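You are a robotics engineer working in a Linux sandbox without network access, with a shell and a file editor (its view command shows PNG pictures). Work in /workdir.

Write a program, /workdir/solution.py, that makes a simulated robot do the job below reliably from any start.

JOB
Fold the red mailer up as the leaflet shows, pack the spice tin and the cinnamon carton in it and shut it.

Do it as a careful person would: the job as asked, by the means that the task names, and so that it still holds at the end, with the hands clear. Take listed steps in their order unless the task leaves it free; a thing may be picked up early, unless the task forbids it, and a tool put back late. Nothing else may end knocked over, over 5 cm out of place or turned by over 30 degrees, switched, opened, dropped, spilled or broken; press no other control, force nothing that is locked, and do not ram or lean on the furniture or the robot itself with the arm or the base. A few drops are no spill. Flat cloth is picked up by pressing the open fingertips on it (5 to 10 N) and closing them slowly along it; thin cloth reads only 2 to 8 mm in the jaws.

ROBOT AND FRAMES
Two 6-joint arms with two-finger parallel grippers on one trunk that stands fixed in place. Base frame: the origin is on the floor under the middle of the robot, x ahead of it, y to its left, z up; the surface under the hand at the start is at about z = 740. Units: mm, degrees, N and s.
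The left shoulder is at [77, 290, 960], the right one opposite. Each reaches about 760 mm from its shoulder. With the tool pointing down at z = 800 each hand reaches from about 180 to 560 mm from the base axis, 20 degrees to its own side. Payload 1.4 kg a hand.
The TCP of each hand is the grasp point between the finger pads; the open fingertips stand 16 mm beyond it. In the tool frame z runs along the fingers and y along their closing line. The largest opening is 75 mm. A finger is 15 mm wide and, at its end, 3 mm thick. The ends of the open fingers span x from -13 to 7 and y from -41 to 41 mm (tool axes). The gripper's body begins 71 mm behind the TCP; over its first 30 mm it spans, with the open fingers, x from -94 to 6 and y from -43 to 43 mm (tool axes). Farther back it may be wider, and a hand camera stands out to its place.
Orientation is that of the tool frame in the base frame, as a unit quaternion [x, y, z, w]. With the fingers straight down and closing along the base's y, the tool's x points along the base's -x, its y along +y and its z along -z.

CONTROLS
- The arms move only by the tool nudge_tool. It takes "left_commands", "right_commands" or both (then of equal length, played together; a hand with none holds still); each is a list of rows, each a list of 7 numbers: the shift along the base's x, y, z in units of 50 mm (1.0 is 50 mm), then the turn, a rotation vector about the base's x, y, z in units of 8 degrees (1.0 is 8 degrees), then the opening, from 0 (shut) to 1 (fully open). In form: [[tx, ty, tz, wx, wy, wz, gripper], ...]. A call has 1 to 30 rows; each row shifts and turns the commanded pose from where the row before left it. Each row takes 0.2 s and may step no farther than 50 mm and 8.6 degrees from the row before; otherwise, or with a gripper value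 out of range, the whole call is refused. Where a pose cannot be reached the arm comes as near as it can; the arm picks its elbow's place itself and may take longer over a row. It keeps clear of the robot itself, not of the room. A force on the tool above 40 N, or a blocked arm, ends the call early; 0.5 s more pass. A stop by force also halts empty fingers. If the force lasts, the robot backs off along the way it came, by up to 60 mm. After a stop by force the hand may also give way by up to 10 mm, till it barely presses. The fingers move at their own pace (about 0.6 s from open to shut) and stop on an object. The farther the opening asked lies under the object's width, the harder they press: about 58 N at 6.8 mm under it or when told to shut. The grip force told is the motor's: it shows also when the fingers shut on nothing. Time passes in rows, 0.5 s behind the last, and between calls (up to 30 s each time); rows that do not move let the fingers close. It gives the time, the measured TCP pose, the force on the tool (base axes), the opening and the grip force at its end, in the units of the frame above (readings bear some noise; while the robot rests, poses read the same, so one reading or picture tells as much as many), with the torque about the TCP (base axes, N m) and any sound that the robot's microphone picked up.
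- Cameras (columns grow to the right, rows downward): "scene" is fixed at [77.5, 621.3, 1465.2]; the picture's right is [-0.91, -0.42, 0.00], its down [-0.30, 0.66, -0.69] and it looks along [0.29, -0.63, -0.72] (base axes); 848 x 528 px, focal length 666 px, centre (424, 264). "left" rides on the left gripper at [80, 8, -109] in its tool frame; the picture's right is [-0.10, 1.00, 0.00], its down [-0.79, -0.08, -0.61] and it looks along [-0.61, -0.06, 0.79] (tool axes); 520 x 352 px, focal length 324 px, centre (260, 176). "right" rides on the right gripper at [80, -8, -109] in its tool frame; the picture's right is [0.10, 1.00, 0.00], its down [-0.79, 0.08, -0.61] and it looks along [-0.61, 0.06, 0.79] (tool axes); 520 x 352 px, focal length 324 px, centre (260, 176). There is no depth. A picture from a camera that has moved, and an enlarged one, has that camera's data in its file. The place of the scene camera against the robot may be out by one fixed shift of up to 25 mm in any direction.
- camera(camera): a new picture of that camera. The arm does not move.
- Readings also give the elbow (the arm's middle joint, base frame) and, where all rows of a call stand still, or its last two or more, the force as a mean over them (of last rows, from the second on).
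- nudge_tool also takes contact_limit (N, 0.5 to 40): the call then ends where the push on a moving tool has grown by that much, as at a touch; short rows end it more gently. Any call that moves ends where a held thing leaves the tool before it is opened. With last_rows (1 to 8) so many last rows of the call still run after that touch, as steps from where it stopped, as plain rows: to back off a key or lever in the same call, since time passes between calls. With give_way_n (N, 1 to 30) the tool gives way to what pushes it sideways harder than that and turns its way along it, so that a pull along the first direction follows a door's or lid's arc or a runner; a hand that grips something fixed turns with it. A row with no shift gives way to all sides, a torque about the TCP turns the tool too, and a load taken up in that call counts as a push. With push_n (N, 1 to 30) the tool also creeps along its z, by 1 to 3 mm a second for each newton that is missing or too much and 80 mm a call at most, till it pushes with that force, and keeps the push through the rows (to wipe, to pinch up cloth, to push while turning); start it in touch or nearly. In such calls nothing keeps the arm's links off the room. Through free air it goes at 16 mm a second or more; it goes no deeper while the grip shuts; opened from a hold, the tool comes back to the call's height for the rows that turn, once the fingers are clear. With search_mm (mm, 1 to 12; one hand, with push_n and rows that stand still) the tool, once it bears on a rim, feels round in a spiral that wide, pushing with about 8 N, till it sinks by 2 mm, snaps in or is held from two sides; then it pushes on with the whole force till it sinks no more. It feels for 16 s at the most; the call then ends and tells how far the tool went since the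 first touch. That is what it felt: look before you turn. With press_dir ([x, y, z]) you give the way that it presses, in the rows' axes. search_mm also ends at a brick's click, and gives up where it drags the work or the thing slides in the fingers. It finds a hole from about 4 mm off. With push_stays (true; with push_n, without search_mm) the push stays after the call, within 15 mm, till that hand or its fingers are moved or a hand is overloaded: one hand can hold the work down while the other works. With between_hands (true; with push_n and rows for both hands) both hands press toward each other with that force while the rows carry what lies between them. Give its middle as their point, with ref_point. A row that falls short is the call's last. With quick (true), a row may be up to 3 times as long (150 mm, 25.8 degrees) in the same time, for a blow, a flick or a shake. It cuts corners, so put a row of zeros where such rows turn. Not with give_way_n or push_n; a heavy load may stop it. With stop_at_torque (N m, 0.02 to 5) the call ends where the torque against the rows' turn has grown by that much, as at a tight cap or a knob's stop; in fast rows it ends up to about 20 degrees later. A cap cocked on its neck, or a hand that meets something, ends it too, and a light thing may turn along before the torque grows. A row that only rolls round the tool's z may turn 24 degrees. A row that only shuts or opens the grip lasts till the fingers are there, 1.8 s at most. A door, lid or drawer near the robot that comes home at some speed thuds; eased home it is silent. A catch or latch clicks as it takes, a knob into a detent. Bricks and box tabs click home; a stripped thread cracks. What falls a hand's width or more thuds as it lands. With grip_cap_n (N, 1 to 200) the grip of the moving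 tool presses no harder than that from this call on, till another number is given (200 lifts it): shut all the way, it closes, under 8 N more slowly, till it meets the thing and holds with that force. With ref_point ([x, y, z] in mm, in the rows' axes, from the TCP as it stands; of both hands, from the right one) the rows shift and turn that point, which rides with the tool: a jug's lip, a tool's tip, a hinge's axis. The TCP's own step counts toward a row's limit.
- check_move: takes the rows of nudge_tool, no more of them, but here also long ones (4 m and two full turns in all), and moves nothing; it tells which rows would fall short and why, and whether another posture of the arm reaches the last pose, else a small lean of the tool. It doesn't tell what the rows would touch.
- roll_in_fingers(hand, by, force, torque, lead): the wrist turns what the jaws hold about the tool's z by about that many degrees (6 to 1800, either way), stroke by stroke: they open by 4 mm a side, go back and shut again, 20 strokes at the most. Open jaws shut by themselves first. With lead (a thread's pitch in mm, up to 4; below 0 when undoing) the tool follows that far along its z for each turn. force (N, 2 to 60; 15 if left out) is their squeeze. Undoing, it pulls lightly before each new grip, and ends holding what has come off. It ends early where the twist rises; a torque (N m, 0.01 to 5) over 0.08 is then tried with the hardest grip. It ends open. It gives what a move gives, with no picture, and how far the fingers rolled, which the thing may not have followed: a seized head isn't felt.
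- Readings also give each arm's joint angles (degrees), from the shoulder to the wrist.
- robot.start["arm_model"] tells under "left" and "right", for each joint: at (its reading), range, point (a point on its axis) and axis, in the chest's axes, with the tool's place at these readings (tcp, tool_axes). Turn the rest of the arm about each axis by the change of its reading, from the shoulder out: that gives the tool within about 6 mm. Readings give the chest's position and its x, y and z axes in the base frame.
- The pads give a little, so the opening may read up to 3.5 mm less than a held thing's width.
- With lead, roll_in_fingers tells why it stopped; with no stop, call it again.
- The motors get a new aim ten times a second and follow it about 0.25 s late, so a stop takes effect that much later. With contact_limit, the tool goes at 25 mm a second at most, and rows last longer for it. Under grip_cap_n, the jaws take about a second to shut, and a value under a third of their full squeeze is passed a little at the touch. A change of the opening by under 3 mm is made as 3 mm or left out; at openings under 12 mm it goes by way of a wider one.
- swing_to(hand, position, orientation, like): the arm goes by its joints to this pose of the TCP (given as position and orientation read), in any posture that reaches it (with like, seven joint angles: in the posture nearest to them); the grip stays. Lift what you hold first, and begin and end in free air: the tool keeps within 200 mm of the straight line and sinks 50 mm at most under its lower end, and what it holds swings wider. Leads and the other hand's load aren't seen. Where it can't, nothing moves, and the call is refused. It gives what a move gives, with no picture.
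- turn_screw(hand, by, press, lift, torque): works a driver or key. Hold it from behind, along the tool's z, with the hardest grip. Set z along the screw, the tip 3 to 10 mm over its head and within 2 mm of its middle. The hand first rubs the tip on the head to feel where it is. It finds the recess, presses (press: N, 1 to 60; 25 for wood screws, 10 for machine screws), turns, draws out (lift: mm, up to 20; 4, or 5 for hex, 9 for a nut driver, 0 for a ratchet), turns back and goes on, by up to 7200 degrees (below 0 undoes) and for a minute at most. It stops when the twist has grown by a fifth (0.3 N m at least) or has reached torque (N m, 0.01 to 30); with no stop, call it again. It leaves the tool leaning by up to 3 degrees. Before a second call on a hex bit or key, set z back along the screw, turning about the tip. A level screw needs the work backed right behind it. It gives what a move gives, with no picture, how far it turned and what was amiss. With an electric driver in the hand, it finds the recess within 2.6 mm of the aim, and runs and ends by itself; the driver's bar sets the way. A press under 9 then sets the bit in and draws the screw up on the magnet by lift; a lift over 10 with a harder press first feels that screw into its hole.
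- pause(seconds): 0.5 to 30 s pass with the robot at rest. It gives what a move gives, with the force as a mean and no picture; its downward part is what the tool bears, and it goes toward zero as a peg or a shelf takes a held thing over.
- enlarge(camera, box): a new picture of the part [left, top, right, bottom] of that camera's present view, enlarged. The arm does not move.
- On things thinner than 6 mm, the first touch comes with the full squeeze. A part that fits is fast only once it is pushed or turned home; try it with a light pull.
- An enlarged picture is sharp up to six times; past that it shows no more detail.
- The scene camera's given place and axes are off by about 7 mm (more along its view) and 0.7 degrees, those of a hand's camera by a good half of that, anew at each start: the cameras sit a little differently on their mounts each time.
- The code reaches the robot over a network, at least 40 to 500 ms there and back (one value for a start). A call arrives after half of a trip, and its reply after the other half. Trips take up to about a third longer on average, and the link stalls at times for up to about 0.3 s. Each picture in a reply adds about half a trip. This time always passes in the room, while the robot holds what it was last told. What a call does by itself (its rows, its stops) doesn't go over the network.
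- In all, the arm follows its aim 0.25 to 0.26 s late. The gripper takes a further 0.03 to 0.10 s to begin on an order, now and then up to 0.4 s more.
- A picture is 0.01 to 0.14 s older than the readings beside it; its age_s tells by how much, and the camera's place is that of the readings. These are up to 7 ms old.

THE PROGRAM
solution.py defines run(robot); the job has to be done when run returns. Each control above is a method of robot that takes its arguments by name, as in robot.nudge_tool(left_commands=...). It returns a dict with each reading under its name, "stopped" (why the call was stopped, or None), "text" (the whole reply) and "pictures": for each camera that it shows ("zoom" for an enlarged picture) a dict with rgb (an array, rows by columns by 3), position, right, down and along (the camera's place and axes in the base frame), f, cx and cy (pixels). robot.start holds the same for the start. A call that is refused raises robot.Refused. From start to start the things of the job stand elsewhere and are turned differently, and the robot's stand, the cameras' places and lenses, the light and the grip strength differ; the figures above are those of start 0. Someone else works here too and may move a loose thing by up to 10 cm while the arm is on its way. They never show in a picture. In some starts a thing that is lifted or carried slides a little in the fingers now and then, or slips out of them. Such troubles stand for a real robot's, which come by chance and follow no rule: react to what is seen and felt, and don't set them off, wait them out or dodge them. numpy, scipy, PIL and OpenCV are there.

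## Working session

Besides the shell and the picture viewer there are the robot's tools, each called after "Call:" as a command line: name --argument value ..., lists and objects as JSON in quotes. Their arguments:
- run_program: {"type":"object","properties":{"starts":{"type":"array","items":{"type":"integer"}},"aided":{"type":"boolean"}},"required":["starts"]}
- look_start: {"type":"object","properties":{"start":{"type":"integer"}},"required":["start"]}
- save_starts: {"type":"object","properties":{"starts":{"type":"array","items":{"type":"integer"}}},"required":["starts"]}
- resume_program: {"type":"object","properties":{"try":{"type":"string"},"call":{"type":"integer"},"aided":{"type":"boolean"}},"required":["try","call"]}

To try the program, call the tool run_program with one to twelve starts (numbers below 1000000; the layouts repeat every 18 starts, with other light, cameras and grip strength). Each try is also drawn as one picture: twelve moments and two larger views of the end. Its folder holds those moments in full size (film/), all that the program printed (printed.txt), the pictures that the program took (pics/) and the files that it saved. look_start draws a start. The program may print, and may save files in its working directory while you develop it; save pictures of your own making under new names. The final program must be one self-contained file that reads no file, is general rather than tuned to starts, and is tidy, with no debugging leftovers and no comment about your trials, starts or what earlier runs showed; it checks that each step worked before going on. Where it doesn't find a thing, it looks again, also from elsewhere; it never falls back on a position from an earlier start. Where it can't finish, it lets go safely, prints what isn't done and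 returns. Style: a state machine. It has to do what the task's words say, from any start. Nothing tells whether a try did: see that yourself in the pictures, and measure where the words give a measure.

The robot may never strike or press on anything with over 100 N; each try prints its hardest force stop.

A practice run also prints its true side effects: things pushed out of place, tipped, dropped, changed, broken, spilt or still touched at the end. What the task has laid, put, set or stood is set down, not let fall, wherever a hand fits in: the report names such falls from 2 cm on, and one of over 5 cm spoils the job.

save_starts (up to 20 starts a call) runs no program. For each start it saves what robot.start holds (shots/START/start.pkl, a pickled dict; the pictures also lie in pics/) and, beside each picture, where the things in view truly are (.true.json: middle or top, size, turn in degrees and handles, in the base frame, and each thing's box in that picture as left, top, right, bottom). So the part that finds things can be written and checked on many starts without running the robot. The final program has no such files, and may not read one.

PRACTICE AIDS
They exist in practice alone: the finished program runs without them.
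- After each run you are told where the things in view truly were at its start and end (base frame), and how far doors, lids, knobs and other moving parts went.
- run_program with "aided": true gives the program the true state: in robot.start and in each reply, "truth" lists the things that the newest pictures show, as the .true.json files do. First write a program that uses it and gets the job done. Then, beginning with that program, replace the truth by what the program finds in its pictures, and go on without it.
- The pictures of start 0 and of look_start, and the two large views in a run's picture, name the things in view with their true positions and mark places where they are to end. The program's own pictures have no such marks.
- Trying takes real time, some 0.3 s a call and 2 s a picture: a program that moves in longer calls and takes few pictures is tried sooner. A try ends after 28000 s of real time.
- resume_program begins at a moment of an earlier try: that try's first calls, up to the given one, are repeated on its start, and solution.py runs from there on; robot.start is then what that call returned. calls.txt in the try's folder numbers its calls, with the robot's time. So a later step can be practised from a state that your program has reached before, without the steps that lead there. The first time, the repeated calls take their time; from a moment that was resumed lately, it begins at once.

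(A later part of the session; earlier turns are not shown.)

```bash
cd /workdir; cat src/e_job.py
```

```text
# ---------------------------------------------------------------- the job

STEPS = {
    "survey": "find the mailer",
    "clear_way": "clear the way to the bench",
    "lay_blank": "lay the blank within reach",
    "prise_wing": "prise the blank off the table",
    "raise_back": "raise the back wall",
    "stand_back": "stand the back wall up",
    "centre": "bring the mailer to the bench",
    "crease_back": "crease the back wall",
    "lean_back": "ease the lid back",
    "raise_front": "raise the front wall",
    "right_ears": "fold the right ears in",
    "left_ears": "fold the left ears in",
    "left_wall": "lock the left wall",
    "right_wall": "lock the right wall",
    "pack_tin": "pack the spice tin",
    "pack_carton": "pack the cinnamon carton",
    "pack_tight": "leave a gap for the tuck flap",
    "fold_tuck": "fold the tuck flap",
    "right_wing": "fold the lid's right wing",
    "left_wing": "fold the lid's left wing",
    "lower_lid": "lower the lid",
    "tuck_in": "tuck the flap in",
    "press_lid": "press the lid shut",
}
TRIES = 8


class Job(Hands):
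    """The state machine. A state does one of the STEPS and checks it; it gives the next state where that is out of turn."""

    def __init__(self, robot):
        super().__init__(robot)
        self.state, self.visits = "survey", dict.fromkeys(STEPS, 0)
        self.worker, self.creased, self.near_edge, self.far_edge = "left", False, None, None

    @property
    def bench(self):
        """Where the mailer is first carried, with its flat front wall still on the table."""
        return vec(max(405, self.near_edge + 130), 0, 0)

    # ------------------------------------------------------------ making room

    def survey(self):
        for view in self.overview():
            self.belief.sight_fingertips(view)
        self.belief.expect_place((380, 0, 0), 40, 10)
        self.find_mailer()
        xs = np.hstack([solid[0, :, 0] for solid in folded_slabs(self.belief.box, {})])
        self.near_edge, self.far_edge = xs.min(), xs.max()

    def blank_place(self):
        """Where the flat blank is to lie: moved no more than it has to be, and hardly beyond the edges of where it lay."""
        place = self.belief.place
        if handiness(place) > 0:
            return place
        options = [vec(x, place[1] + shift, place[2] * share) for x in np.arange(self.far_edge - 280, self.near_edge + 34, -15)
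                   for shift in (0, -30, 30, -60, 60) for share in (1, 0.75, 0.5, 0.25, 0)]
        return easiest(sorted(options, key=lambda option: np.linalg.norm((option - place) * (1, 1.6, 2))), handiness, 7)

    def sweep(self):
        """The ground that the blank and the fingers pass over on the way to the bench: rectangles by pose, middle and half size."""
        blank_place, body, flaps = self.blank_place(), ((-27, 0), (97, 150)), ((0, 0), (60, 233))
        lid, fingers = ((185, 0), (40, 123)), ((0, 0), (60, 258))
        stages = ((np.linspace(self.belief.place, blank_place, 4), (body, flaps, lid)),
                  (np.linspace(blank_place, self.bench, 5), (body, flaps)), ((self.bench, BENCH), (body, fingers)))
        return [(laid(stop), *part) for stops, parts in stages for stop in stops for part in parts]

    def parking(self, ware, hand, place, lean, sweep):
        """The nearest free place on the table where this hand can set a pack down and take it up again."""
        others = [seen for name, seen in self.last_seen.items() if name != ware.name]

        def ease(spot):
            u, v = apply(inv(self.belief.box), ware.solid(spot)[0])[:, :2].T
            free = min(ware.clearance(spot, sweep) - 35, abs(v).min() - 205, *[np.hypot(*(spot - other)[:2]) - 120 for other in others])
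            return min(free, room(hand, laid(spot) @ grasp(lean)), room(hand, laid(spot, 45) @ grasp(lean))) if free > 0 else free

        spots = [vec(x, SIGN[hand] * y, heading)
                 for x in np.arange(max(self.near_edge + 60, 260), max(place[0], 520) + 1, 20)
                 for y in np.arange(max(abs(place[1]), 400), 240, -20)
                 for heading in (place[2], place[2] - 30, place[2] + 30, place[2] - 60, place[2] + 60)]
        return easiest(sorted(spots, key=lambda spot: np.linalg.norm(spot - place)), ease)

    def clear_way(self):
        """Moves the tin and the carton aside where they lie in the way of the folding."""
        sweep = self.sweep()
        for ware in WARES:
            place, hand = self.find(ware)
            if ware.clearance(place, sweep) < 25:
                place, hand = self.fetch(ware)
                place, lean, _ = self.grip_for(hand, place)
                spot = self.parking(ware, hand, place, lean, sweep)
                self.take(hand, ware, laid(place) @ grasp(lean))
                self.carry(self.rig.path(hand).to(laid(spot, 16) @ grasp(lean), step=20))
                self.set_down(laid(spot) @ grasp(lean), 20)
                require(ware.clearance(self.find(ware)[0], sweep) > 10, f"the {ware.name} is still in the way")
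            self.rig.run(self.stand_by(hand))

    def hover(self):
        self.rig.run(*[self.swing(hand, self.at(hand, tip_at((-10, 130, 150), self.unturned(hand) @ edge_hand(15)))) for hand in HANDS])

    def lay_blank(self):
        """Both hands press on small panels of the flat blank, far apart, and drag it. It trails, so they go a little farther."""
        rig, start, goal = self.rig, self.belief.place, self.blank_place()
        if handiness(start) > 0 or self.visits["lay_blank"] > 4:
            return None
        spots, paths = {}, []
        for hand in HANDS:
            points = [(190, 112), (0, 131)] if SIGN[hand] * start[2] > 0 else [(0, 131)]
            options = [standing(*point, self.unturned(hand) @ edge_hand(14, forward)) for point in points for forward in (0, 15)]
            spots[hand] = easiest(options, lambda T: self.room(hand, T, raised(T, 70)))
        self.hover()
        rig.run(*[self.press(hand, spots[hand], 11) for hand in HANDS])
        for hand in HANDS:
            touch = raised(rig.row[hand][0], -rig.lag(hand)[2])
            shift = apply(laid(goal) @ inv(self.belief.box) @ touch, TIP) - apply(touch, TIP)
            paths.append(rig.path(hand).to(touch, push=down(7.5)))
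            for share in np.linspace(0, 1, 22):
                paths[-1].to(pose(share * (shift + 14 * unit(shift))) @ touch, push=down(7.5) + 3.5 * unit(shift))
        rig.run(*[path.stay(0.6) for path in paths])
        rig.run(*[self.rise(hand, 90) for hand in HANDS])
        self.belief.expect_place(goal, 30, 10)
        self.find_mailer()
        return "lay_blank"

    # ------------------------------------------------------------ the back wall

    def prise_wing(self):
        self.worker, tip_back, _ = wing_reach(self.belief.place)
        self.hover()
        self.prise(self.worker, self.worker + " wing", vec(190, 143.3, 0), Y, -X, tip_back, 40)

    def raise_back(self):
        """The lower open finger slides under the raised wing and swings the lid and the back wall up."""
        rig, hand, holder = self.rig, self.worker, OTHER[self.worker]
        fan = next((f for f in (0, 10, 20, 30, 40) if self.room(hand, tip_at((195, 100, 32), flat_hand(54, 0, f))) > 12), 48)

        def scoop(angle, v, z=0):
            rotation = rot(Y, -0.35 * angle) @ flat_hand(54, 0, fan * (1 - angle / 130))
            return tip_at((HALF_DEPTH + 133 * cos(angle), v, z + 133 * sin(angle)), rotation, finger(rotation, -Z))

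        rig.run(self.go(hand, scoop(0, 156, 70), scoop(0, 156, 15), grip=OPEN),
                self.press(holder, standing(-25, 55, self.unturned(holder) @ edge_hand(28)), 14))
        rig.run(self.go(hand, scoop(0, 154, 3), step=5).to(self.at(hand, scoop(0, 130, 3)), self.at(hand, scoop(0, 102, 6)), step=8))
        rig.run(self.go(hand, scoop(8, 96), scoop(18, 90), scoop(30, 85), step=12))
        rig.run(self.go(hand, *[scoop(angle, 85) for angle in (45, 60, 72, 84, 94)], step=30).stay(1.5))
        rig.run(self.go(hand, *[scoop(angle, 85) for angle in (76, 56, 36)], scoop(36, 170)))
        rig.run(self.rise(holder, 60), self.go(hand, tip_at((90, 190, 150), flat_hand(40, 20))))
        self.look_over(shift=12, back=(45, 0, 72), lid=(5, -8, 32), **{hand + " wing": (20, 0, 60)})
        return None if self.angle("back") > 28 else "prise_wing"

    def bend_back(self, newtons):
        """A fingertip behind the lid bends the back wall over the floor, then presses on the wall itself with this force."""
        rig, hand, holder = self.rig, self.worker, OTHER[self.worker]
        first = self.angle("back") - 18

        def behind(angle, v=65, radius=None, swings=None, lean=50):
            swing = np.interp(angle, (first, 135), swings or (first_swing, last_swing))
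            radius = radius or np.interp(angle, (30, 70, 100, 135), (110, 125, 125, 90))
            return tip_at((HALF_DEPTH + radius * cos(angle), v, radius * sin(angle)), flat_hand(lean, swing))

        first_swing = easiest((0, 15, 30, 45), lambda s: self.room(hand, *[behind(first, v, None, (s, s)) for v in (65, 175)]))
        last_swing = easiest((0, -15, -30, -45), lambda s: self.room(hand, behind(150, 65, None, (s, s))))
        stand = easiest([standing(-8, 188, rot(Z, s) @ edge_hand(38)) for s in (0, 10, -10, 20, -20, 30, -30)],
                        lambda T: self.room(holder, T, raised(T, 70)))
        rig.run(self.go(hand, tip_at((50, 190, 140), flat_hand(30, first_swing)), behind(first, 175), grip=SHUT),
                self.press(holder, stand, 22, grip=OPEN))
        path = self.go(hand, *[behind(angle) for angle in np.linspace(first, 135, 7)], step=30)
        if newtons:
            path.to(self.at(hand, behind(133, 72, 50, lean=56)), step=10, push=down(5)).stay(0.4)
            self.braced(path.to(self.at(hand, behind(146, 72, 53, lean=56)), push=self.towards(hand, newtons * vec(-0.15, 0, -1))))
            rig.wait(6)
            way_out = [behind(angle, 78, 50, lean=62) for angle in (115, 92, 66)] + [behind(62, 185, 56, lean=62)]
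            self.braced(self.go(hand, behind(140, 72, 53, lean=56), push=down(6)).to(*[self.at(hand, T) for T in way_out], step=20))
        else:
            self.braced(path)
            rig.wait(1)
            self.braced(self.go(hand, *[behind(angle) for angle in (120, 105, 85, 64)], behind(64, 180)))
        rig.run(self.rise(holder, 60), self.go(hand, tip_at((60, 210, 130), flat_hand(40, first_swing))))
        self.look_over(shift=12, back=(85 if newtons else 70, 0, 100), lid=(5, -8, 32), **{hand + " wing": (25, 0, 60)},
                       **{side + " back ear": (-8, -40, 8) for side in HANDS if newtons})

    def stand_back(self):
        self.bend_back(0)
        return None if self.angle("back") > 58 else "stand_back"

    def centre(self):
        """Carries the mailer by a wing to where both hands can work on it."""
        rig, hand, other = self.rig, self.worker, OTHER[self.worker]
        hold = self.take_wing(hand, self.go(other, tip_at((-50, 200, 170), self.unturned(other) @ edge_hand(10))))
        start = self.at(hand, raised(hold, 18))
        self.belief.expect_place(self.bench, 20, 8)
        rig.run(rig.path(hand).to(start, step=10).to(self.at(hand, raised(hold, 18)), step=15, turn=3).stay(0.4),
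                rig.path(other).stay(0.2).to(self.at(other, tip_at((-50, 200, 170), edge_hand(10))), step=15, turn=3), carrying=True)
        rig.run(self.go(hand, hold, step=6).stay(0.4))
        self.leave_wing(hand, hold)
        self.look_over(shift=20, back=(self.angle("back"), 52, 92), lid=(self.angle("lid"), -8, 32), **{hand + " wing": (20, 0, 60)})
        if not self.is_at(self.bench, 14, 5):
            return "centre"
        return "raise_front" if self.creased else None

    def crease_back(self):
        """The side walls only roll over the back ears once the back wall has lost most of its spring."""
        if not self.is_at(self.bench, 25, 8):
            return "centre"
        self.bend_back(21)
        return None if self.angle("back") > 78 or self.visits["crease_back"] > 2 else "crease_back"

    def lean_back(self):
        """Straightens the raised wing and eases the lid back, both out of the way of the work on the walls."""
        rig, hand, holder = self.rig, self.worker, OTHER[self.worker]
        self.take_wing(hand, self.press(holder, standing(-20, 188, edge_hand(38)), 14, grip=OPEN))
        leant = tip_at((122, 108, 118), edge_hand(55, 8))
        rig.run(self.go(hand, self.wing_hold(95, -10), step=15).stay(0.6).stay(0.6, grip=OPEN).to(self.at(hand, leant), step=20)
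                .stay(0.4).to(self.at(hand, pose(-30 * X) @ leant), step=20))
        self.leave_wing(hand, pose(-30 * X) @ leant)
        rig.run(self.rise(holder, 60))
        self.look_over(back=(72, 56, 100), **{hand + " wing": (0, -24, 40)})
        self.creased = True
        return None if self.angle(hand + " wing") < 14 or self.visits["lean_back"] > 2 else "lean_back"

    # ------------------------------------------------------------ the front wall, the ears and the side walls

    def scoop_front(self, hand, holder):
        """One open finger slides under the prised front wall and swings it up, while the other hand pins the floor."""
        self.rig.run(self.press(holder, standing(-15, 58, edge_hand(40)), 24))
        self.prise(hand, "front", vec(-124, 60, 0), -X, Y, 20, 28)
        rotation = easiest([edge_hand(25, forward) for forward in (42, 36, 30)],
                           lambda R: self.room(hand, tip_at((-134, 58, 5), R, finger(R, -X))))

        def behind(angle, radius):
            return tip_at((-HALF_DEPTH - radius * cos(angle), 58, radius * sin(angle)), rotation, finger(rotation, -X))

        path = self.go(hand, raised(behind(4, 74), 50), raised(behind(4, 74), 10)).to(self.at(hand, behind(4, 72)), step=5)
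        path.to(self.at(hand, behind(5, 56)), step=8)
        for angle in (18, 35, 52, 70, 84, 96):
            path.to(self.at(hand, behind(angle, np.interp(angle, (18, 60), (53, 48)))), step=6,
                    push=self.towards(hand, min(4 + angle / 9, 9) * vec(sin(angle), 0, cos(angle))))
        self.braced(path.stay(1.6))
        self.braced(self.go(hand, behind(70, 50), behind(45, 52), front_hold(70, 28), grip=66, step=12))
        self.rig.run(self.rise(holder, 90))

    def raise_front(self):
        rig, hand, other = self.rig, "left", "right"
        if self.angle("front") < 40:
            if not self.is_at(self.bench, 28, 9):
                return "centre"
            self.scoop_front(hand, other)
            self.belief.expect_angle("front", 70, 5)
        else:
            rig.run(self.go(hand, self.lookout(hand), raised(front_hold(self.angle("front")), 70), grip=66))
        rig.run(self.go(hand, front_hold(self.angle("front")), push=down(4)).stay(1.0, grip=SHUT))
        require(self.has_card(hand), "the front wall is not in the jaws")
        rig.run(self.go(hand, front_hold(92), front_hold(104), push=down(5)),
< truncated lines 259-400 >
... and the greatest u and v that a pack takes up in the mailer."""
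        corners = apply(inv(self.belief.box), ware.solid(place)[0])[:, :2]
        return corners.min(0), corners.max(0)

    def put_in(self, hand, ware, place):
        """Takes a pack, from the table or from a wrong place in the mailer, and sets it down on the floor.

        The tin goes to the middle. The carton goes behind it, and is let go before the front finger wedges the tin forward.
        """
        rig, other = self.rig, OTHER[hand]
        depth, gap = (3, 0) if ware is TIN else (42, 10)

        def holding(u, z, v=4):
            return self.at(hand, pose((u, v, z), rot(Y, -clear_of_lid(u)) @ rot(Z, -90)) @ grasp(lean))

        if self.is_inside(place):
            lean, (u, _, heading) = 14, self.in_mailer(place)
            flat = laid((*place[:2], self.belief.place[2] + heading - 180 * (hand == "left")), CARD + 2) @ grasp(lean)
            rig.run(rig.path(hand).to(holding(0, 105, 30), grip=ware.width + 14))
            self.take(hand, ware, about(flat[:3, 3], self.belief.box[:3, 1], -clear_of_lid(u)) @ flat, ware.width + 14)
        else:
            place, lean, _ = self.grip_for(hand, place)
            rig.run(self.swing(other, self.at(other, self.lookout(other)), grip=OPEN))
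            self.inspect([other], 8)
            rig.run(self.go(other, pose(60 * Y) @ self.lookout(other)))
            self.take(hand, ware, laid(place) @ grasp(lean))
            self.carry(self.swing(hand, holding(-20, 24, 250), step=25))
            self.carry(rig.path(hand).to(holding(-10, 92, 190), holding(0, 92), step=30))
        self.carry(rig.path(hand).to(holding(0.8 * depth, 50), holding(depth, 22 + gap), step=10))
        self.set_down(holding(depth, CARD + gap + max(rig.lag(hand)[2], 0) + ware.width / 2 * sin(clear_of_lid(depth))), 5)
        self.set_in.add(ware.name)
        rig.run(rig.path(hand).to(holding(0, 110, 30), self.at(hand, self.lookout(hand))))

    def slide(self, hand, start, shift, newtons):
        """Shut fingertips come down at a point in the mailer and move level from there, pressing down with this force."""
        def tip(u, v, z):
            return self.at(hand, tip_at((u, SIGN[hand] * v, z), edge_hand(14, clear_of_lid(u))))

        rig, end = self.rig, start + (*shift, 0)
        rig.run(rig.path(hand).to(tip(0, SIGN[hand] * 30, 120), tip(*start[:2], 45), grip=SHUT).to(tip(*start), step=8, push=down(newtons))
                .to(tip(*end), step=4, push=down(newtons) + self.belief.box[:3, :2] @ unit(shift) * (0.5 + 0.4 * newtons)).stay(0.4))
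        rig.run(rig.path(hand).to(tip(*end[:2], 45), step=12).to(tip(0, SIGN[hand] * 30, 120), self.at(hand, self.lookout(hand))))

    def pack(self, ware, front, back):
        """Sets a pack in, then moves it until it lies between front and back and leaves room for the lid's wings."""
        place, hand = self.fetch(ware)
        (least, most), (u, v, heading) = self.extent(ware, place), self.in_mailer(place)
        graspable = u > -8 and abs(heading - 90) < 35
        if not self.is_inside(place) or (graspable and ware.name not in self.set_in):
            self.put_in(hand, ware, place)
            return self.state
        shift = np.maximum((front, -74) - least, 0) - np.maximum(most - (back, 74), 0)
        if (abs(shift) < (3.5, 6)).all() or self.visits[self.state] > 5:
            return None
        if shift[0] < 0 and abs(shift[1]) < 6 and most[0] < 36:
            self.slide(hand, vec(most[0] + 13, v, 12), (shift[0] - 8, 0), 0)
        else:
            self.slide(hand, vec(u, v, CARD + Ware.THICK), shift + 3 * unit(shift), 4)
        return self.state

    def pack_tin(self):
        return self.pack(TIN, -62, 2)

    def pack_carton(self):
        return self.pack(CARTON, 2, 62)

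    def pack_tight(self):
        return self.pack(TIN, -43, 30)

    # ------------------------------------------------------------ the lid

    def turning_over(self):
        return tip_at((10, 225, 165), flat_hand(25))

    def fold_tuck(self):
        """One hand pinches the upright lid while a fingertip of the other bends the tuck flap over."""
        rig, hand, holder = self.rig, "right", "left"
        hold, crease = tip_at((HALF_DEPTH, 58, 132), overhand(60)), vec(HALF_DEPTH, 25, HEIGHT + LID + CARD / 2)

        def jaws(tip, opening, forward=0):
            rotation = edge_hand(55, forward)
            return tip_at(tip, rotation, finger(rotation, -X, opening))

        def given():
            return rig.tool(holder) @ inv(self.at(holder, hold))

        self.look_at_lid(lid=(0, -20, 20))
        rig.run(self.go(holder, self.turning_over(), backed(hold, 105), grip=50), self.go(hand, jaws(crease + (35, 130, 46), 0), grip=SHUT))
        rig.run(self.go(holder, hold, step=25).stay(1.0, grip=SHUT))
        require(self.has_card(holder), "the lid is not in the jaws")
        rig.run(self.go(hand, jaws(crease + (35, 0, 46), 0), jaws(crease + (12, 0, 46), 0, 5), step=20))
        angle, newtons = 0, 5
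        for _ in range(18):
            goal = min(angle + 20, 102)
            tip = crease + np.interp(goal, (20, 70), (45, 37)) * upright_by(goal) + 3 * upright_by(goal - 90)
            opening = max(HALF_DEPTH + 8 - tip[0], 0)
            T = self.at(hand, jaws(tip, opening, np.interp(goal, (20, 70), (5, -12))))
            self.braced(rig.path(hand).to(given() @ T, step=8, grip=opening, push=self.towards(hand, newtons * upright_by(goal + 90))))
            u, _, z = apply(inv(given() @ self.belief.box) @ rig.tool(hand), finger(T[:3, :3], -X, rig.width(hand))) - crease
            angle, before = (np.degrees(np.arctan2(-u, z)) + 90) % 360 - 86, angle
            newtons = np.clip(newtons + (14 - (angle - before)) / 8, 3, 11)
            if angle > 92 or not 20 < np.hypot(u, z) < 62:
                break
        free = jaws(crease + (-30, 0, 60), opening, -5)
        self.braced(rig.path(hand).to(given() @ self.at(hand, free), step=12).to(self.at(hand, backed(free, 110))))
        rig.run(rig.path(holder).stay(0.6, grip=50).to(*[self.at(holder, T) for T in (backed(hold, 105), self.turning_over())]))
        self.look_at_lid(tuck=(50, 0, 100), lid=(0, -20, 20))
        return None if self.angle("tuck") > 30 else "fold_tuck"

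    def fold_wing(self, hand):
        """One finger carries the wing round to the lid's front while the other stays behind the lid."""
        rig = self.rig

        def jaws(u, v, opening):
            rotation = overhand(55)
            return tip_at((u, v, 116), rotation, finger(rotation, -X, opening))

        rig.run(*[self.go(side, self.lookout(side), grip=OPEN) for side in HANDS])
        self.hold_front(OTHER[hand], 90)
        self.inspect([hand], 5, lid=(0, -12, 12))
        start = jaws(HALF_DEPTH + 30, 125, 0)
        path = self.go(hand, self.turning_over(), backed(start, 70), start, grip=SHUT)
        for angle in (0, 25, 50, 75, 100, 125, 145, 160):
            radius = np.interp(angle, (25, 60, 100, 140), (38, 35, 35, 42))
            u, v = vec(HALF_DEPTH, 87) + radius * vec(-sin(angle), cos(angle)) + 4 * vec(cos(angle), sin(angle))
            u, opening = (u, HALF_DEPTH + np.interp(angle, (0, 50, 100, 145), (8, 18, 18, 8)) - u) if angle < 160 else (48, 14)
            path.to(self.at(hand, jaws(u, v, opening)), step=10, grip=opening,
                    push=self.towards(hand, -4 * sin(min(angle * 2, 90)) * (angle < 140) * vec(cos(angle), sin(angle), 0)))
            if angle in (25, 75, 125, 160):
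                rig.run(path, grip_cap_n=25)
                path = rig.path(hand)
        rig.wait(SETTING_TIME)
        free = jaws(HALF_DEPTH + 6 - OPEN, 50, OPEN)
        rig.run(self.go(hand, free, grip=OPEN, step=9).to(*[self.at(hand, T) for T in (backed(free, 120), self.turning_over())]), grip_cap_n=200)
        self.release_front()
        self.look_at_lid(lid=(0, -20, 20), **{hand + " wing": (96, 0, 120)})
        return None if self.angle(hand + " wing") > 80 else hand + "_wing"

    def right_wing(self):
        return self.fold_wing("right")

    def left_wing(self):
        return self.fold_wing("left")

    def lower_lid(self):
        """The fold between lid and tuck flap goes deep into the open jaws, which bear down on it and bend the lid over."""
        rig, hand, first = self.rig, "left", self.angle("lid")

        def cradle(lid, gap=1, back=0):
            rotation = edge_hand(35, lid)
            return tip_at(on_lid(lid, LID + CARD / 2, 55, CARD / 2 + gap), rotation, finger(rotation, X) * Y + (6, 0, back - 71))

        rig.run(self.go(hand, raised(cradle(first, 11, 125), 10), cradle(first, 11, 125), grip=OPEN))
        rig.run(self.go(hand, cradle(first, 11, 20), step=15).to(self.at(hand, cradle(first, 3)), step=8, push=down(3)))
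        for lid, newtons in ((first, 12), (12, 12), (24, 10), (36, 7), (48, 5)):
            rig.run(self.go(hand, cradle(max(lid, first)), step=8, turn=4, push=down(newtons)))
        rig.run(self.go(hand, cradle(44), push=down(2)).to(self.at(hand, cradle(26, 6, 5)), turn=4).to(self.at(hand, cradle(26, 8, 125)), step=25))
        self.look_at_lid(lid=(22, -8, 64), tuck=(54, 28, 100))
        return None if self.angle("lid") > 10 else "lower_lid"

    def lid_press(self, lid, forward=-8):
        """The pose in which the rear one of two fingers, 50 mm apart, lies on the lid."""
        rotation = edge_hand(35, forward)
        return tip_at(on_lid(lid, 80, -5), rotation, finger(rotation, X, 50) + 4 * X)

    def tuck_in(self):
        """The jaws straddle the fold between lid and tuck flap, and squeeze the flap inward as they bring the lid down."""
        rig, hand, holder = self.rig, "left", "right"
        first, rest = self.angle("lid"), self.angle("tuck")

        def straddle(lid, tuck, least=None):
            rotation = edge_hand(35, np.clip(lid + tuck / 2 - 95, least or least_forward, 42))
            tip = on_lid(lid, LID, -8, 0) + 34 * upright_by(lid + tuck) + CARD / 2 * upright_by(lid + tuck - 90)
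            opening = 68 * cos(tuck / 2) + CARD * sin(tuck / 2)
            return tip_at(tip, rotation, finger(rotation, -X, opening) + 4 * X), opening

        def backing(u, v):
            return tip_at((u, v, 42), flat_hand(67))

        least_forward = easiest((-15, -8, -1, 6), lambda least: self.room(hand, raised(straddle(first, rest, least)[0], 50)), 5)
        start, opening = straddle(first, rest)
        rig.run(self.go(holder, self.lookout(holder), raised(backing(60, 205), 60), backing(95, 150), backing(80, 2), grip=SHUT),
                self.go(hand, raised(start, 50), grip=opening))
        rig.run(self.go(holder, backing(63, 2), step=5), self.go(hand, raised(start, 8), step=12))
        extra, backstop = np.zeros(3), rig.tool(holder)[:3, 3]
        for lid, tuck in np.maximum([(0, 0), (33, 62), (42, 72), (45, 84), (47, 96), (50, 114), (59, 114), (68, 110)], (first, rest)):
            T, opening = straddle(lid, tuck)
            push = -self.towards(hand, (tuck - rest) / 10 * upright_by(lid + 5))
            for _ in range(4):
                given = pose((rig.tool(holder)[:3, 3] - backstop) * X)
                self.braced(rig.path(hand).to(given @ self.at(hand, T), step=6, turn=4, grip=opening, push=push + extra))
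                if np.linalg.norm(rig.lag(hand)) < 3.5:
                    break
                extra = extra + 0.2 * rig.lag(hand)
        self.braced(self.go(hand, self.lid_press(73, 10), grip=50, push=down(4)))
        rig.run(self.go(hand, self.lid_press(78), step=6, push=down(5)).stay(0.4))
        rig.run(self.go(hand, self.lid_press(60), raised(self.lid_press(50), 50), step=10),
                self.go(holder, backing(80, 2), backing(95, 150), raised(backing(60, 205), 60)))
        self.look_at_lid(lid=(76, 20, 92), tuck=(90, 48, 120))
        return None if self.angle("lid") > 62 else "tuck_in"

    def press_lid(self):
        rig, hand, first = self.rig, "left", min(self.angle("lid"), 84)
        rig.run(self.go(hand, raised(self.lid_press(first), 50), raised(self.lid_press(first), 8), grip=50))
        rig.run(self.go(hand, self.lid_press(84), step=6, push=down(6)).to(self.at(hand, self.lid_press(90)), step=6, push=down(10)))
        rig.wait(SETTING_TIME)
        rig.run(self.go(hand, self.lid_press(84), self.lid_press(76), step=3).to(self.at(hand, raised(self.lid_press(76), 60))))
        self.look_at_lid(lid=(90, 20, 92))
        if self.angle("lid") < 85:
            return "press_lid" if self.angle("lid") > 62 else "tuck_in"
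        return None

    # ------------------------------------------------------------ the machine

    def clear_hands(self):
        try:
            self.put_back()
        except Snag as snag:
            print("Could not put the pack back:", snag)
        for hand in sorted(HANDS, key=lambda side: side == self.holder):
            self.let_go(hand)
        self.holder = self.load = None

    def recover(self):
        """Takes the hands away and measures anew where the mailer is and how far its loose panels are folded."""
        done = list(STEPS).index
        stage, loose = done(self.state), {}
        if done("prise_wing") <= stage <= done("lean_back"):
            loose.update({"back": (0, 100), "lid": (-8, 32), self.worker + " wing": (-24, 60)})
        if done("raise_front") <= stage <= done("left_wall"):
            loose.update({"front": (0, 96), "back": (48, 96)})
        if self.state in ("left_wall", "right_wall"):
            loose.update({self.state.replace("_wall", " " + name): (0, 92) for name in ("outer", "top", "inner")})
        if done("fold_tuck") <= stage:
            loose.update({"lid": (-20, 92), "tuck": (0, 120)})
        self.clear_hands()
        self.find_mailer(**{crease: (self.angle(crease), *span) for crease, span in loose.items()})
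        if self.angle("back") < 28:
            return "clear_way" if stage else "survey"
        return "stand_back" if self.state == "raise_back" else self.state

    def step(self):
        """Runs the present state and gives the next, or None when the job is done."""
        later = iter(list(STEPS)[list(STEPS).index(self.state) + 1:])
        try:
            return getattr(self, self.state)() or next(later, None)
        except (Snag, self.rig.robot.Refused) as snag:
            print(f"Could not {STEPS[self.state]}: {snag}")
            return self.recover()

    def work(self):
        try:
            while self.state:
                self.visits[self.state] += 1
                require(self.visits[self.state] <= TRIES, f"too many tries to {STEPS[self.state]}")
                self.state = self.step()
            print("The mailer is folded, packed and shut.")
        except (Snag, self.rig.robot.Refused) as snag:
            self.clear_hands()
            print(f"Stopped: {snag}. Not done:", ", ".join(list(STEPS.values())[list(STEPS).index(self.state):]))


def run(robot):
    Job(robot).work()
```

```bash
cd /workdir; sed -n 258,402p src/e_job.py
```

```text
        rig.run(self.go(hand, front_hold(92), front_hold(104), push=down(5)),
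                self.go(other, backed(raised(front_hold(86), 70), 60), self.lookout(other)))
        rig.wait(3)
        self.belief.expect_place(BENCH, 8, 3)
        self.belief.expect_angle("front", 86, 0.5)
        rig.run(self.go(hand, front_hold(86), push=down(3), step=10).to(self.at(hand, front_hold(86)), push=down(18)))
        self.holder = hand
        self.inspect([other], 8, back=(72, 56, 96))

    def fold_ears(self, hand):
        """A fingertip bends both ears of one side well past square."""
        rig = self.rig
        self.hold_front(OTHER[hand])
        for wall, end in (("front", -1), ("back", 1)):
            def behind(angle, radius=43, gap=4):
                sway = np.interp(angle, (20, 60, 100, 130), (4, 1, 2, 10)) if wall == "back" else 0
                height = np.interp(angle, (10, 60), (17, 32)) if wall == "back" else 31
                swing = np.interp(angle, (10, 120), (10, 42) if wall == "back" else (0, 18))
                hinge, radius = vec(end * HALF_DEPTH + sway, 95, height), radius - 5 * (angle > 110)
                return tip_at(hinge + radius * vec(-end * sin(angle), cos(angle), 0) + gap * vec(end * cos(angle), sin(angle), 0),
                              flat_hand(57, swing))

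            start = behind(0, 40, 36 if wall == "front" else 50)
            path = self.go(hand, pose((0, 60, 30)) @ start, grip=SHUT).to(self.at(hand, start), step=30)
            for angle in (10, 35, 60, 80, 100, 122, 145):
                path.to(self.at(hand, behind(angle)), step=14, push=self.towards(hand, -3 * vec(end * cos(angle), sin(angle), 0)))
            rig.run(path)
            rig.wait(SETTING_TIME)
            blocked = np.linalg.norm(rig.lag(hand)) > 18
            rig.run(self.go(hand, behind(115), behind(85), behind(65, 44, 20), tip_at((end * 10, 185, 50), flat_hand(57, 10))))
            require(not blocked, f"the {hand} {wall} ear does not give")
        ears = [f"{hand} {wall} ear" for wall in ("front", "back")]
        rig.run(self.go(hand, self.lookout(hand)))
        self.inspect([hand], back=(72, 56, 96), **dict.fromkeys(ears, (88, 0, 100)))
        return None if min(map(self.angle, ears)) > 50 else hand + "_ears"

    def right_ears(self):
        return self.fold_ears("right")

    def left_ears(self):
        return self.fold_ears("left")

    def prop_back(self, hand):
        """Pushes the back wall upright."""
        def behind(u, v=85):
            return tip_at((u, v, 34), flat_hand(67, 2))

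        self.rig.run(self.go(hand, raised(behind(60, 205), 50), behind(104, 170), behind(104), grip=SHUT)
                     .to(self.at(hand, behind(62)), step=12, push=self.towards(hand, -6 * X)).stay(1.0)
                     .to(self.at(hand, behind(95)), self.at(hand, behind(90, 185)), self.at(hand, raised(behind(30, 205), 40))))
        self.belief.expect_angle("back", 85, 3)

    def lift_flap(self, hand):
        """The other hand tips the mailer, so that a finger gets under the flat side flap and can swing it up."""
        rig, holder = self.rig, OTHER[hand]
        held = rig.row[holder][0]
        tilted = about(self.at(holder, pose((0, HALF_WIDTH, 0)))[:3, 3], SIGN[hand] * self.belief.box[:3, 0], 10) @ held
        rig.run(rig.path(holder).to(held, push=down(3)).to(tilted, turn=3, push=down(3)),
                self.go(hand, astride(246, 110, 45), astride(246, 30, 45), grip=SHUT).to(self.at(hand, astride(244, 12, 45)), step=10))
        rig.run(self.go(hand, astride(203, 12, 48), step=12))
        rig.run(rig.path(holder).to(held, turn=3, push=down(3)).to(held, push=down(18)))
        path = rig.path(hand)
        for angle, opening in ((15, 0), (30, 0), (45, 0), (62, 58), (78, 58), (92, 58)):
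            path.to(self.at(hand, astride(HALF_WIDTH + 105 * cos(angle), 105 * sin(angle), 50, opening)), step=12, grip=opening,
                    push=self.towards(hand, 2.5 * vec(0, -sin(angle), cos(angle))))
        rig.run(path)

    def catch_flap(self, hand):
        """Takes a side flap that stands curled between the open jaws and pushes its outer wall upright."""
        path = self.go(hand, astride(175, 150, 55, OPEN), astride(170, 94, 55, OPEN), grip=OPEN)
        path.to(self.at(hand, astride(95, 94, 55, OPEN)), step=15)
        self.rig.run(path.to(self.at(hand, astride(60, 101, 55, OPEN)), step=8, push=self.towards(hand, -3 * Y)))

    def roll_wall(self, hand, curl):
        """One finger rolls the flap over the ears while the other keeps the outer wall upright, and levers its tabs home."""
        rig, clicks = self.rig, self.rig.clicks

        def jaws(*where):
            return self.at(hand, astride(*where))

        path = rig.path(hand)
        for roll, lean, opening, newtons in ((22, 56, 58, 4), (45, 56, 59, 5), (68, 46, 59, 5), (90, 32, 57, 4), (106, 25, 53, 4),
                                             (122, 17, 46, 4), (137, 9, 38, 3), (152, 2, 29, 2), (163, 2, 20, 0), (172, 5, 13, 0)):
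            v, z = vec(95, 66) + 44 * vec(-sin(roll), cos(roll)) + 4 * vec(cos(roll), sin(roll))
            if curl < 60 or roll > 60:
                push = -newtons * (roll > curl - 15) * vec(0, cos(min(roll, 90)), sin(min(roll, 90)))
                path.to(jaws(v, z, lean, opening), step=6, turn=4, grip=opening, push=self.towards(hand, push))
            if roll in (45, 90, 122, 152):
                rig.run(path)
                path = rig.path(hand)
        rig.run(path.to(jaws(90, 25, 7, 9), turn=3, grip=SHUT).stay(1.2))
        if rig.width(hand) > 13:
            rig.run(rig.path(hand).to(jaws(90, 27, 13, 9), turn=3).stay(0.8))
        rig.run(rig.path(hand).to(jaws(91, 26, 0, 9), turn=3, push=down(12)), grip_cap_n=32)
        for lean in (-7, -14, -20):
            rig.run(rig.path(hand).to(jaws(91, 26, lean, 9 - 0.4 * lean), turn=3, push=down(12)).stay(0.4))
        rig.run(rig.path(hand).to(jaws(91, 28, -20, 17), grip=36).stay(0.6).to(jaws(79, 30, 0, 36), turn=4)
                .to(jaws(78, 110, 0, 36), step=30), grip_cap_n=200)
        for crease in ("outer", "top", "inner"):
            self.belief.expect_angle(f"{hand} {crease}", 90 if rig.clicks > clicks else 50, 5)

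    def wall_stands(self, hand):
        """Looks along a side wall, which springs outward unless its tabs hold it."""
        creases = [f"{hand} {name}" for name in ("outer", "top", "inner")]
        self.rig.run(self.go(hand, tip_at((-50, 125, 150), flat_hand(0, 0, 10)), grip=OPEN))
        view = self.rig.look(hand)
        for crease in 2 * creases:
            self.belief.scan_angle([view], crease, np.arange(0, 93, 4.0))
        if self.angle(hand + " outer") < 72:
            return False
        for crease in creases + [hand + " front ear", hand + " back ear"]:
            self.belief.expect_angle(crease, 90, 0.3)
        return True

    def lock_wall(self, hand):
        self.hold_front(OTHER[hand])
        if self.visits[self.state] > 1 and self.wall_stands(hand):
            return None
        if hand == "left":
            self.prop_back(hand)
        curl = self.angle(hand + " top") + self.angle(hand + " inner")
        if curl < 60:
            self.lift_flap(hand)
        else:
            self.catch_flap(hand)
        self.roll_wall(hand, curl)
        return None if self.wall_stands(hand) else self.state

    def left_wall(self):
        return self.lock_wall("left")

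    def right_wall(self):
        if self.lock_wall("right"):
            return "right_wall"
        self.release_front()
        self.belief.expect_angle("front", 90, 1)
        self.belief.expect_angle("back", 89, 1)
        return None

    # ------------------------------------------------------------ packing

    def extent(self, ware, place):
        """The least and the greatest u and v that a pack takes up in the mailer."""
        corners = apply(inv(self.belief.box), ware.solid(place)[0])[:, :2]
        return corners.min(0), corners.max(0)
```

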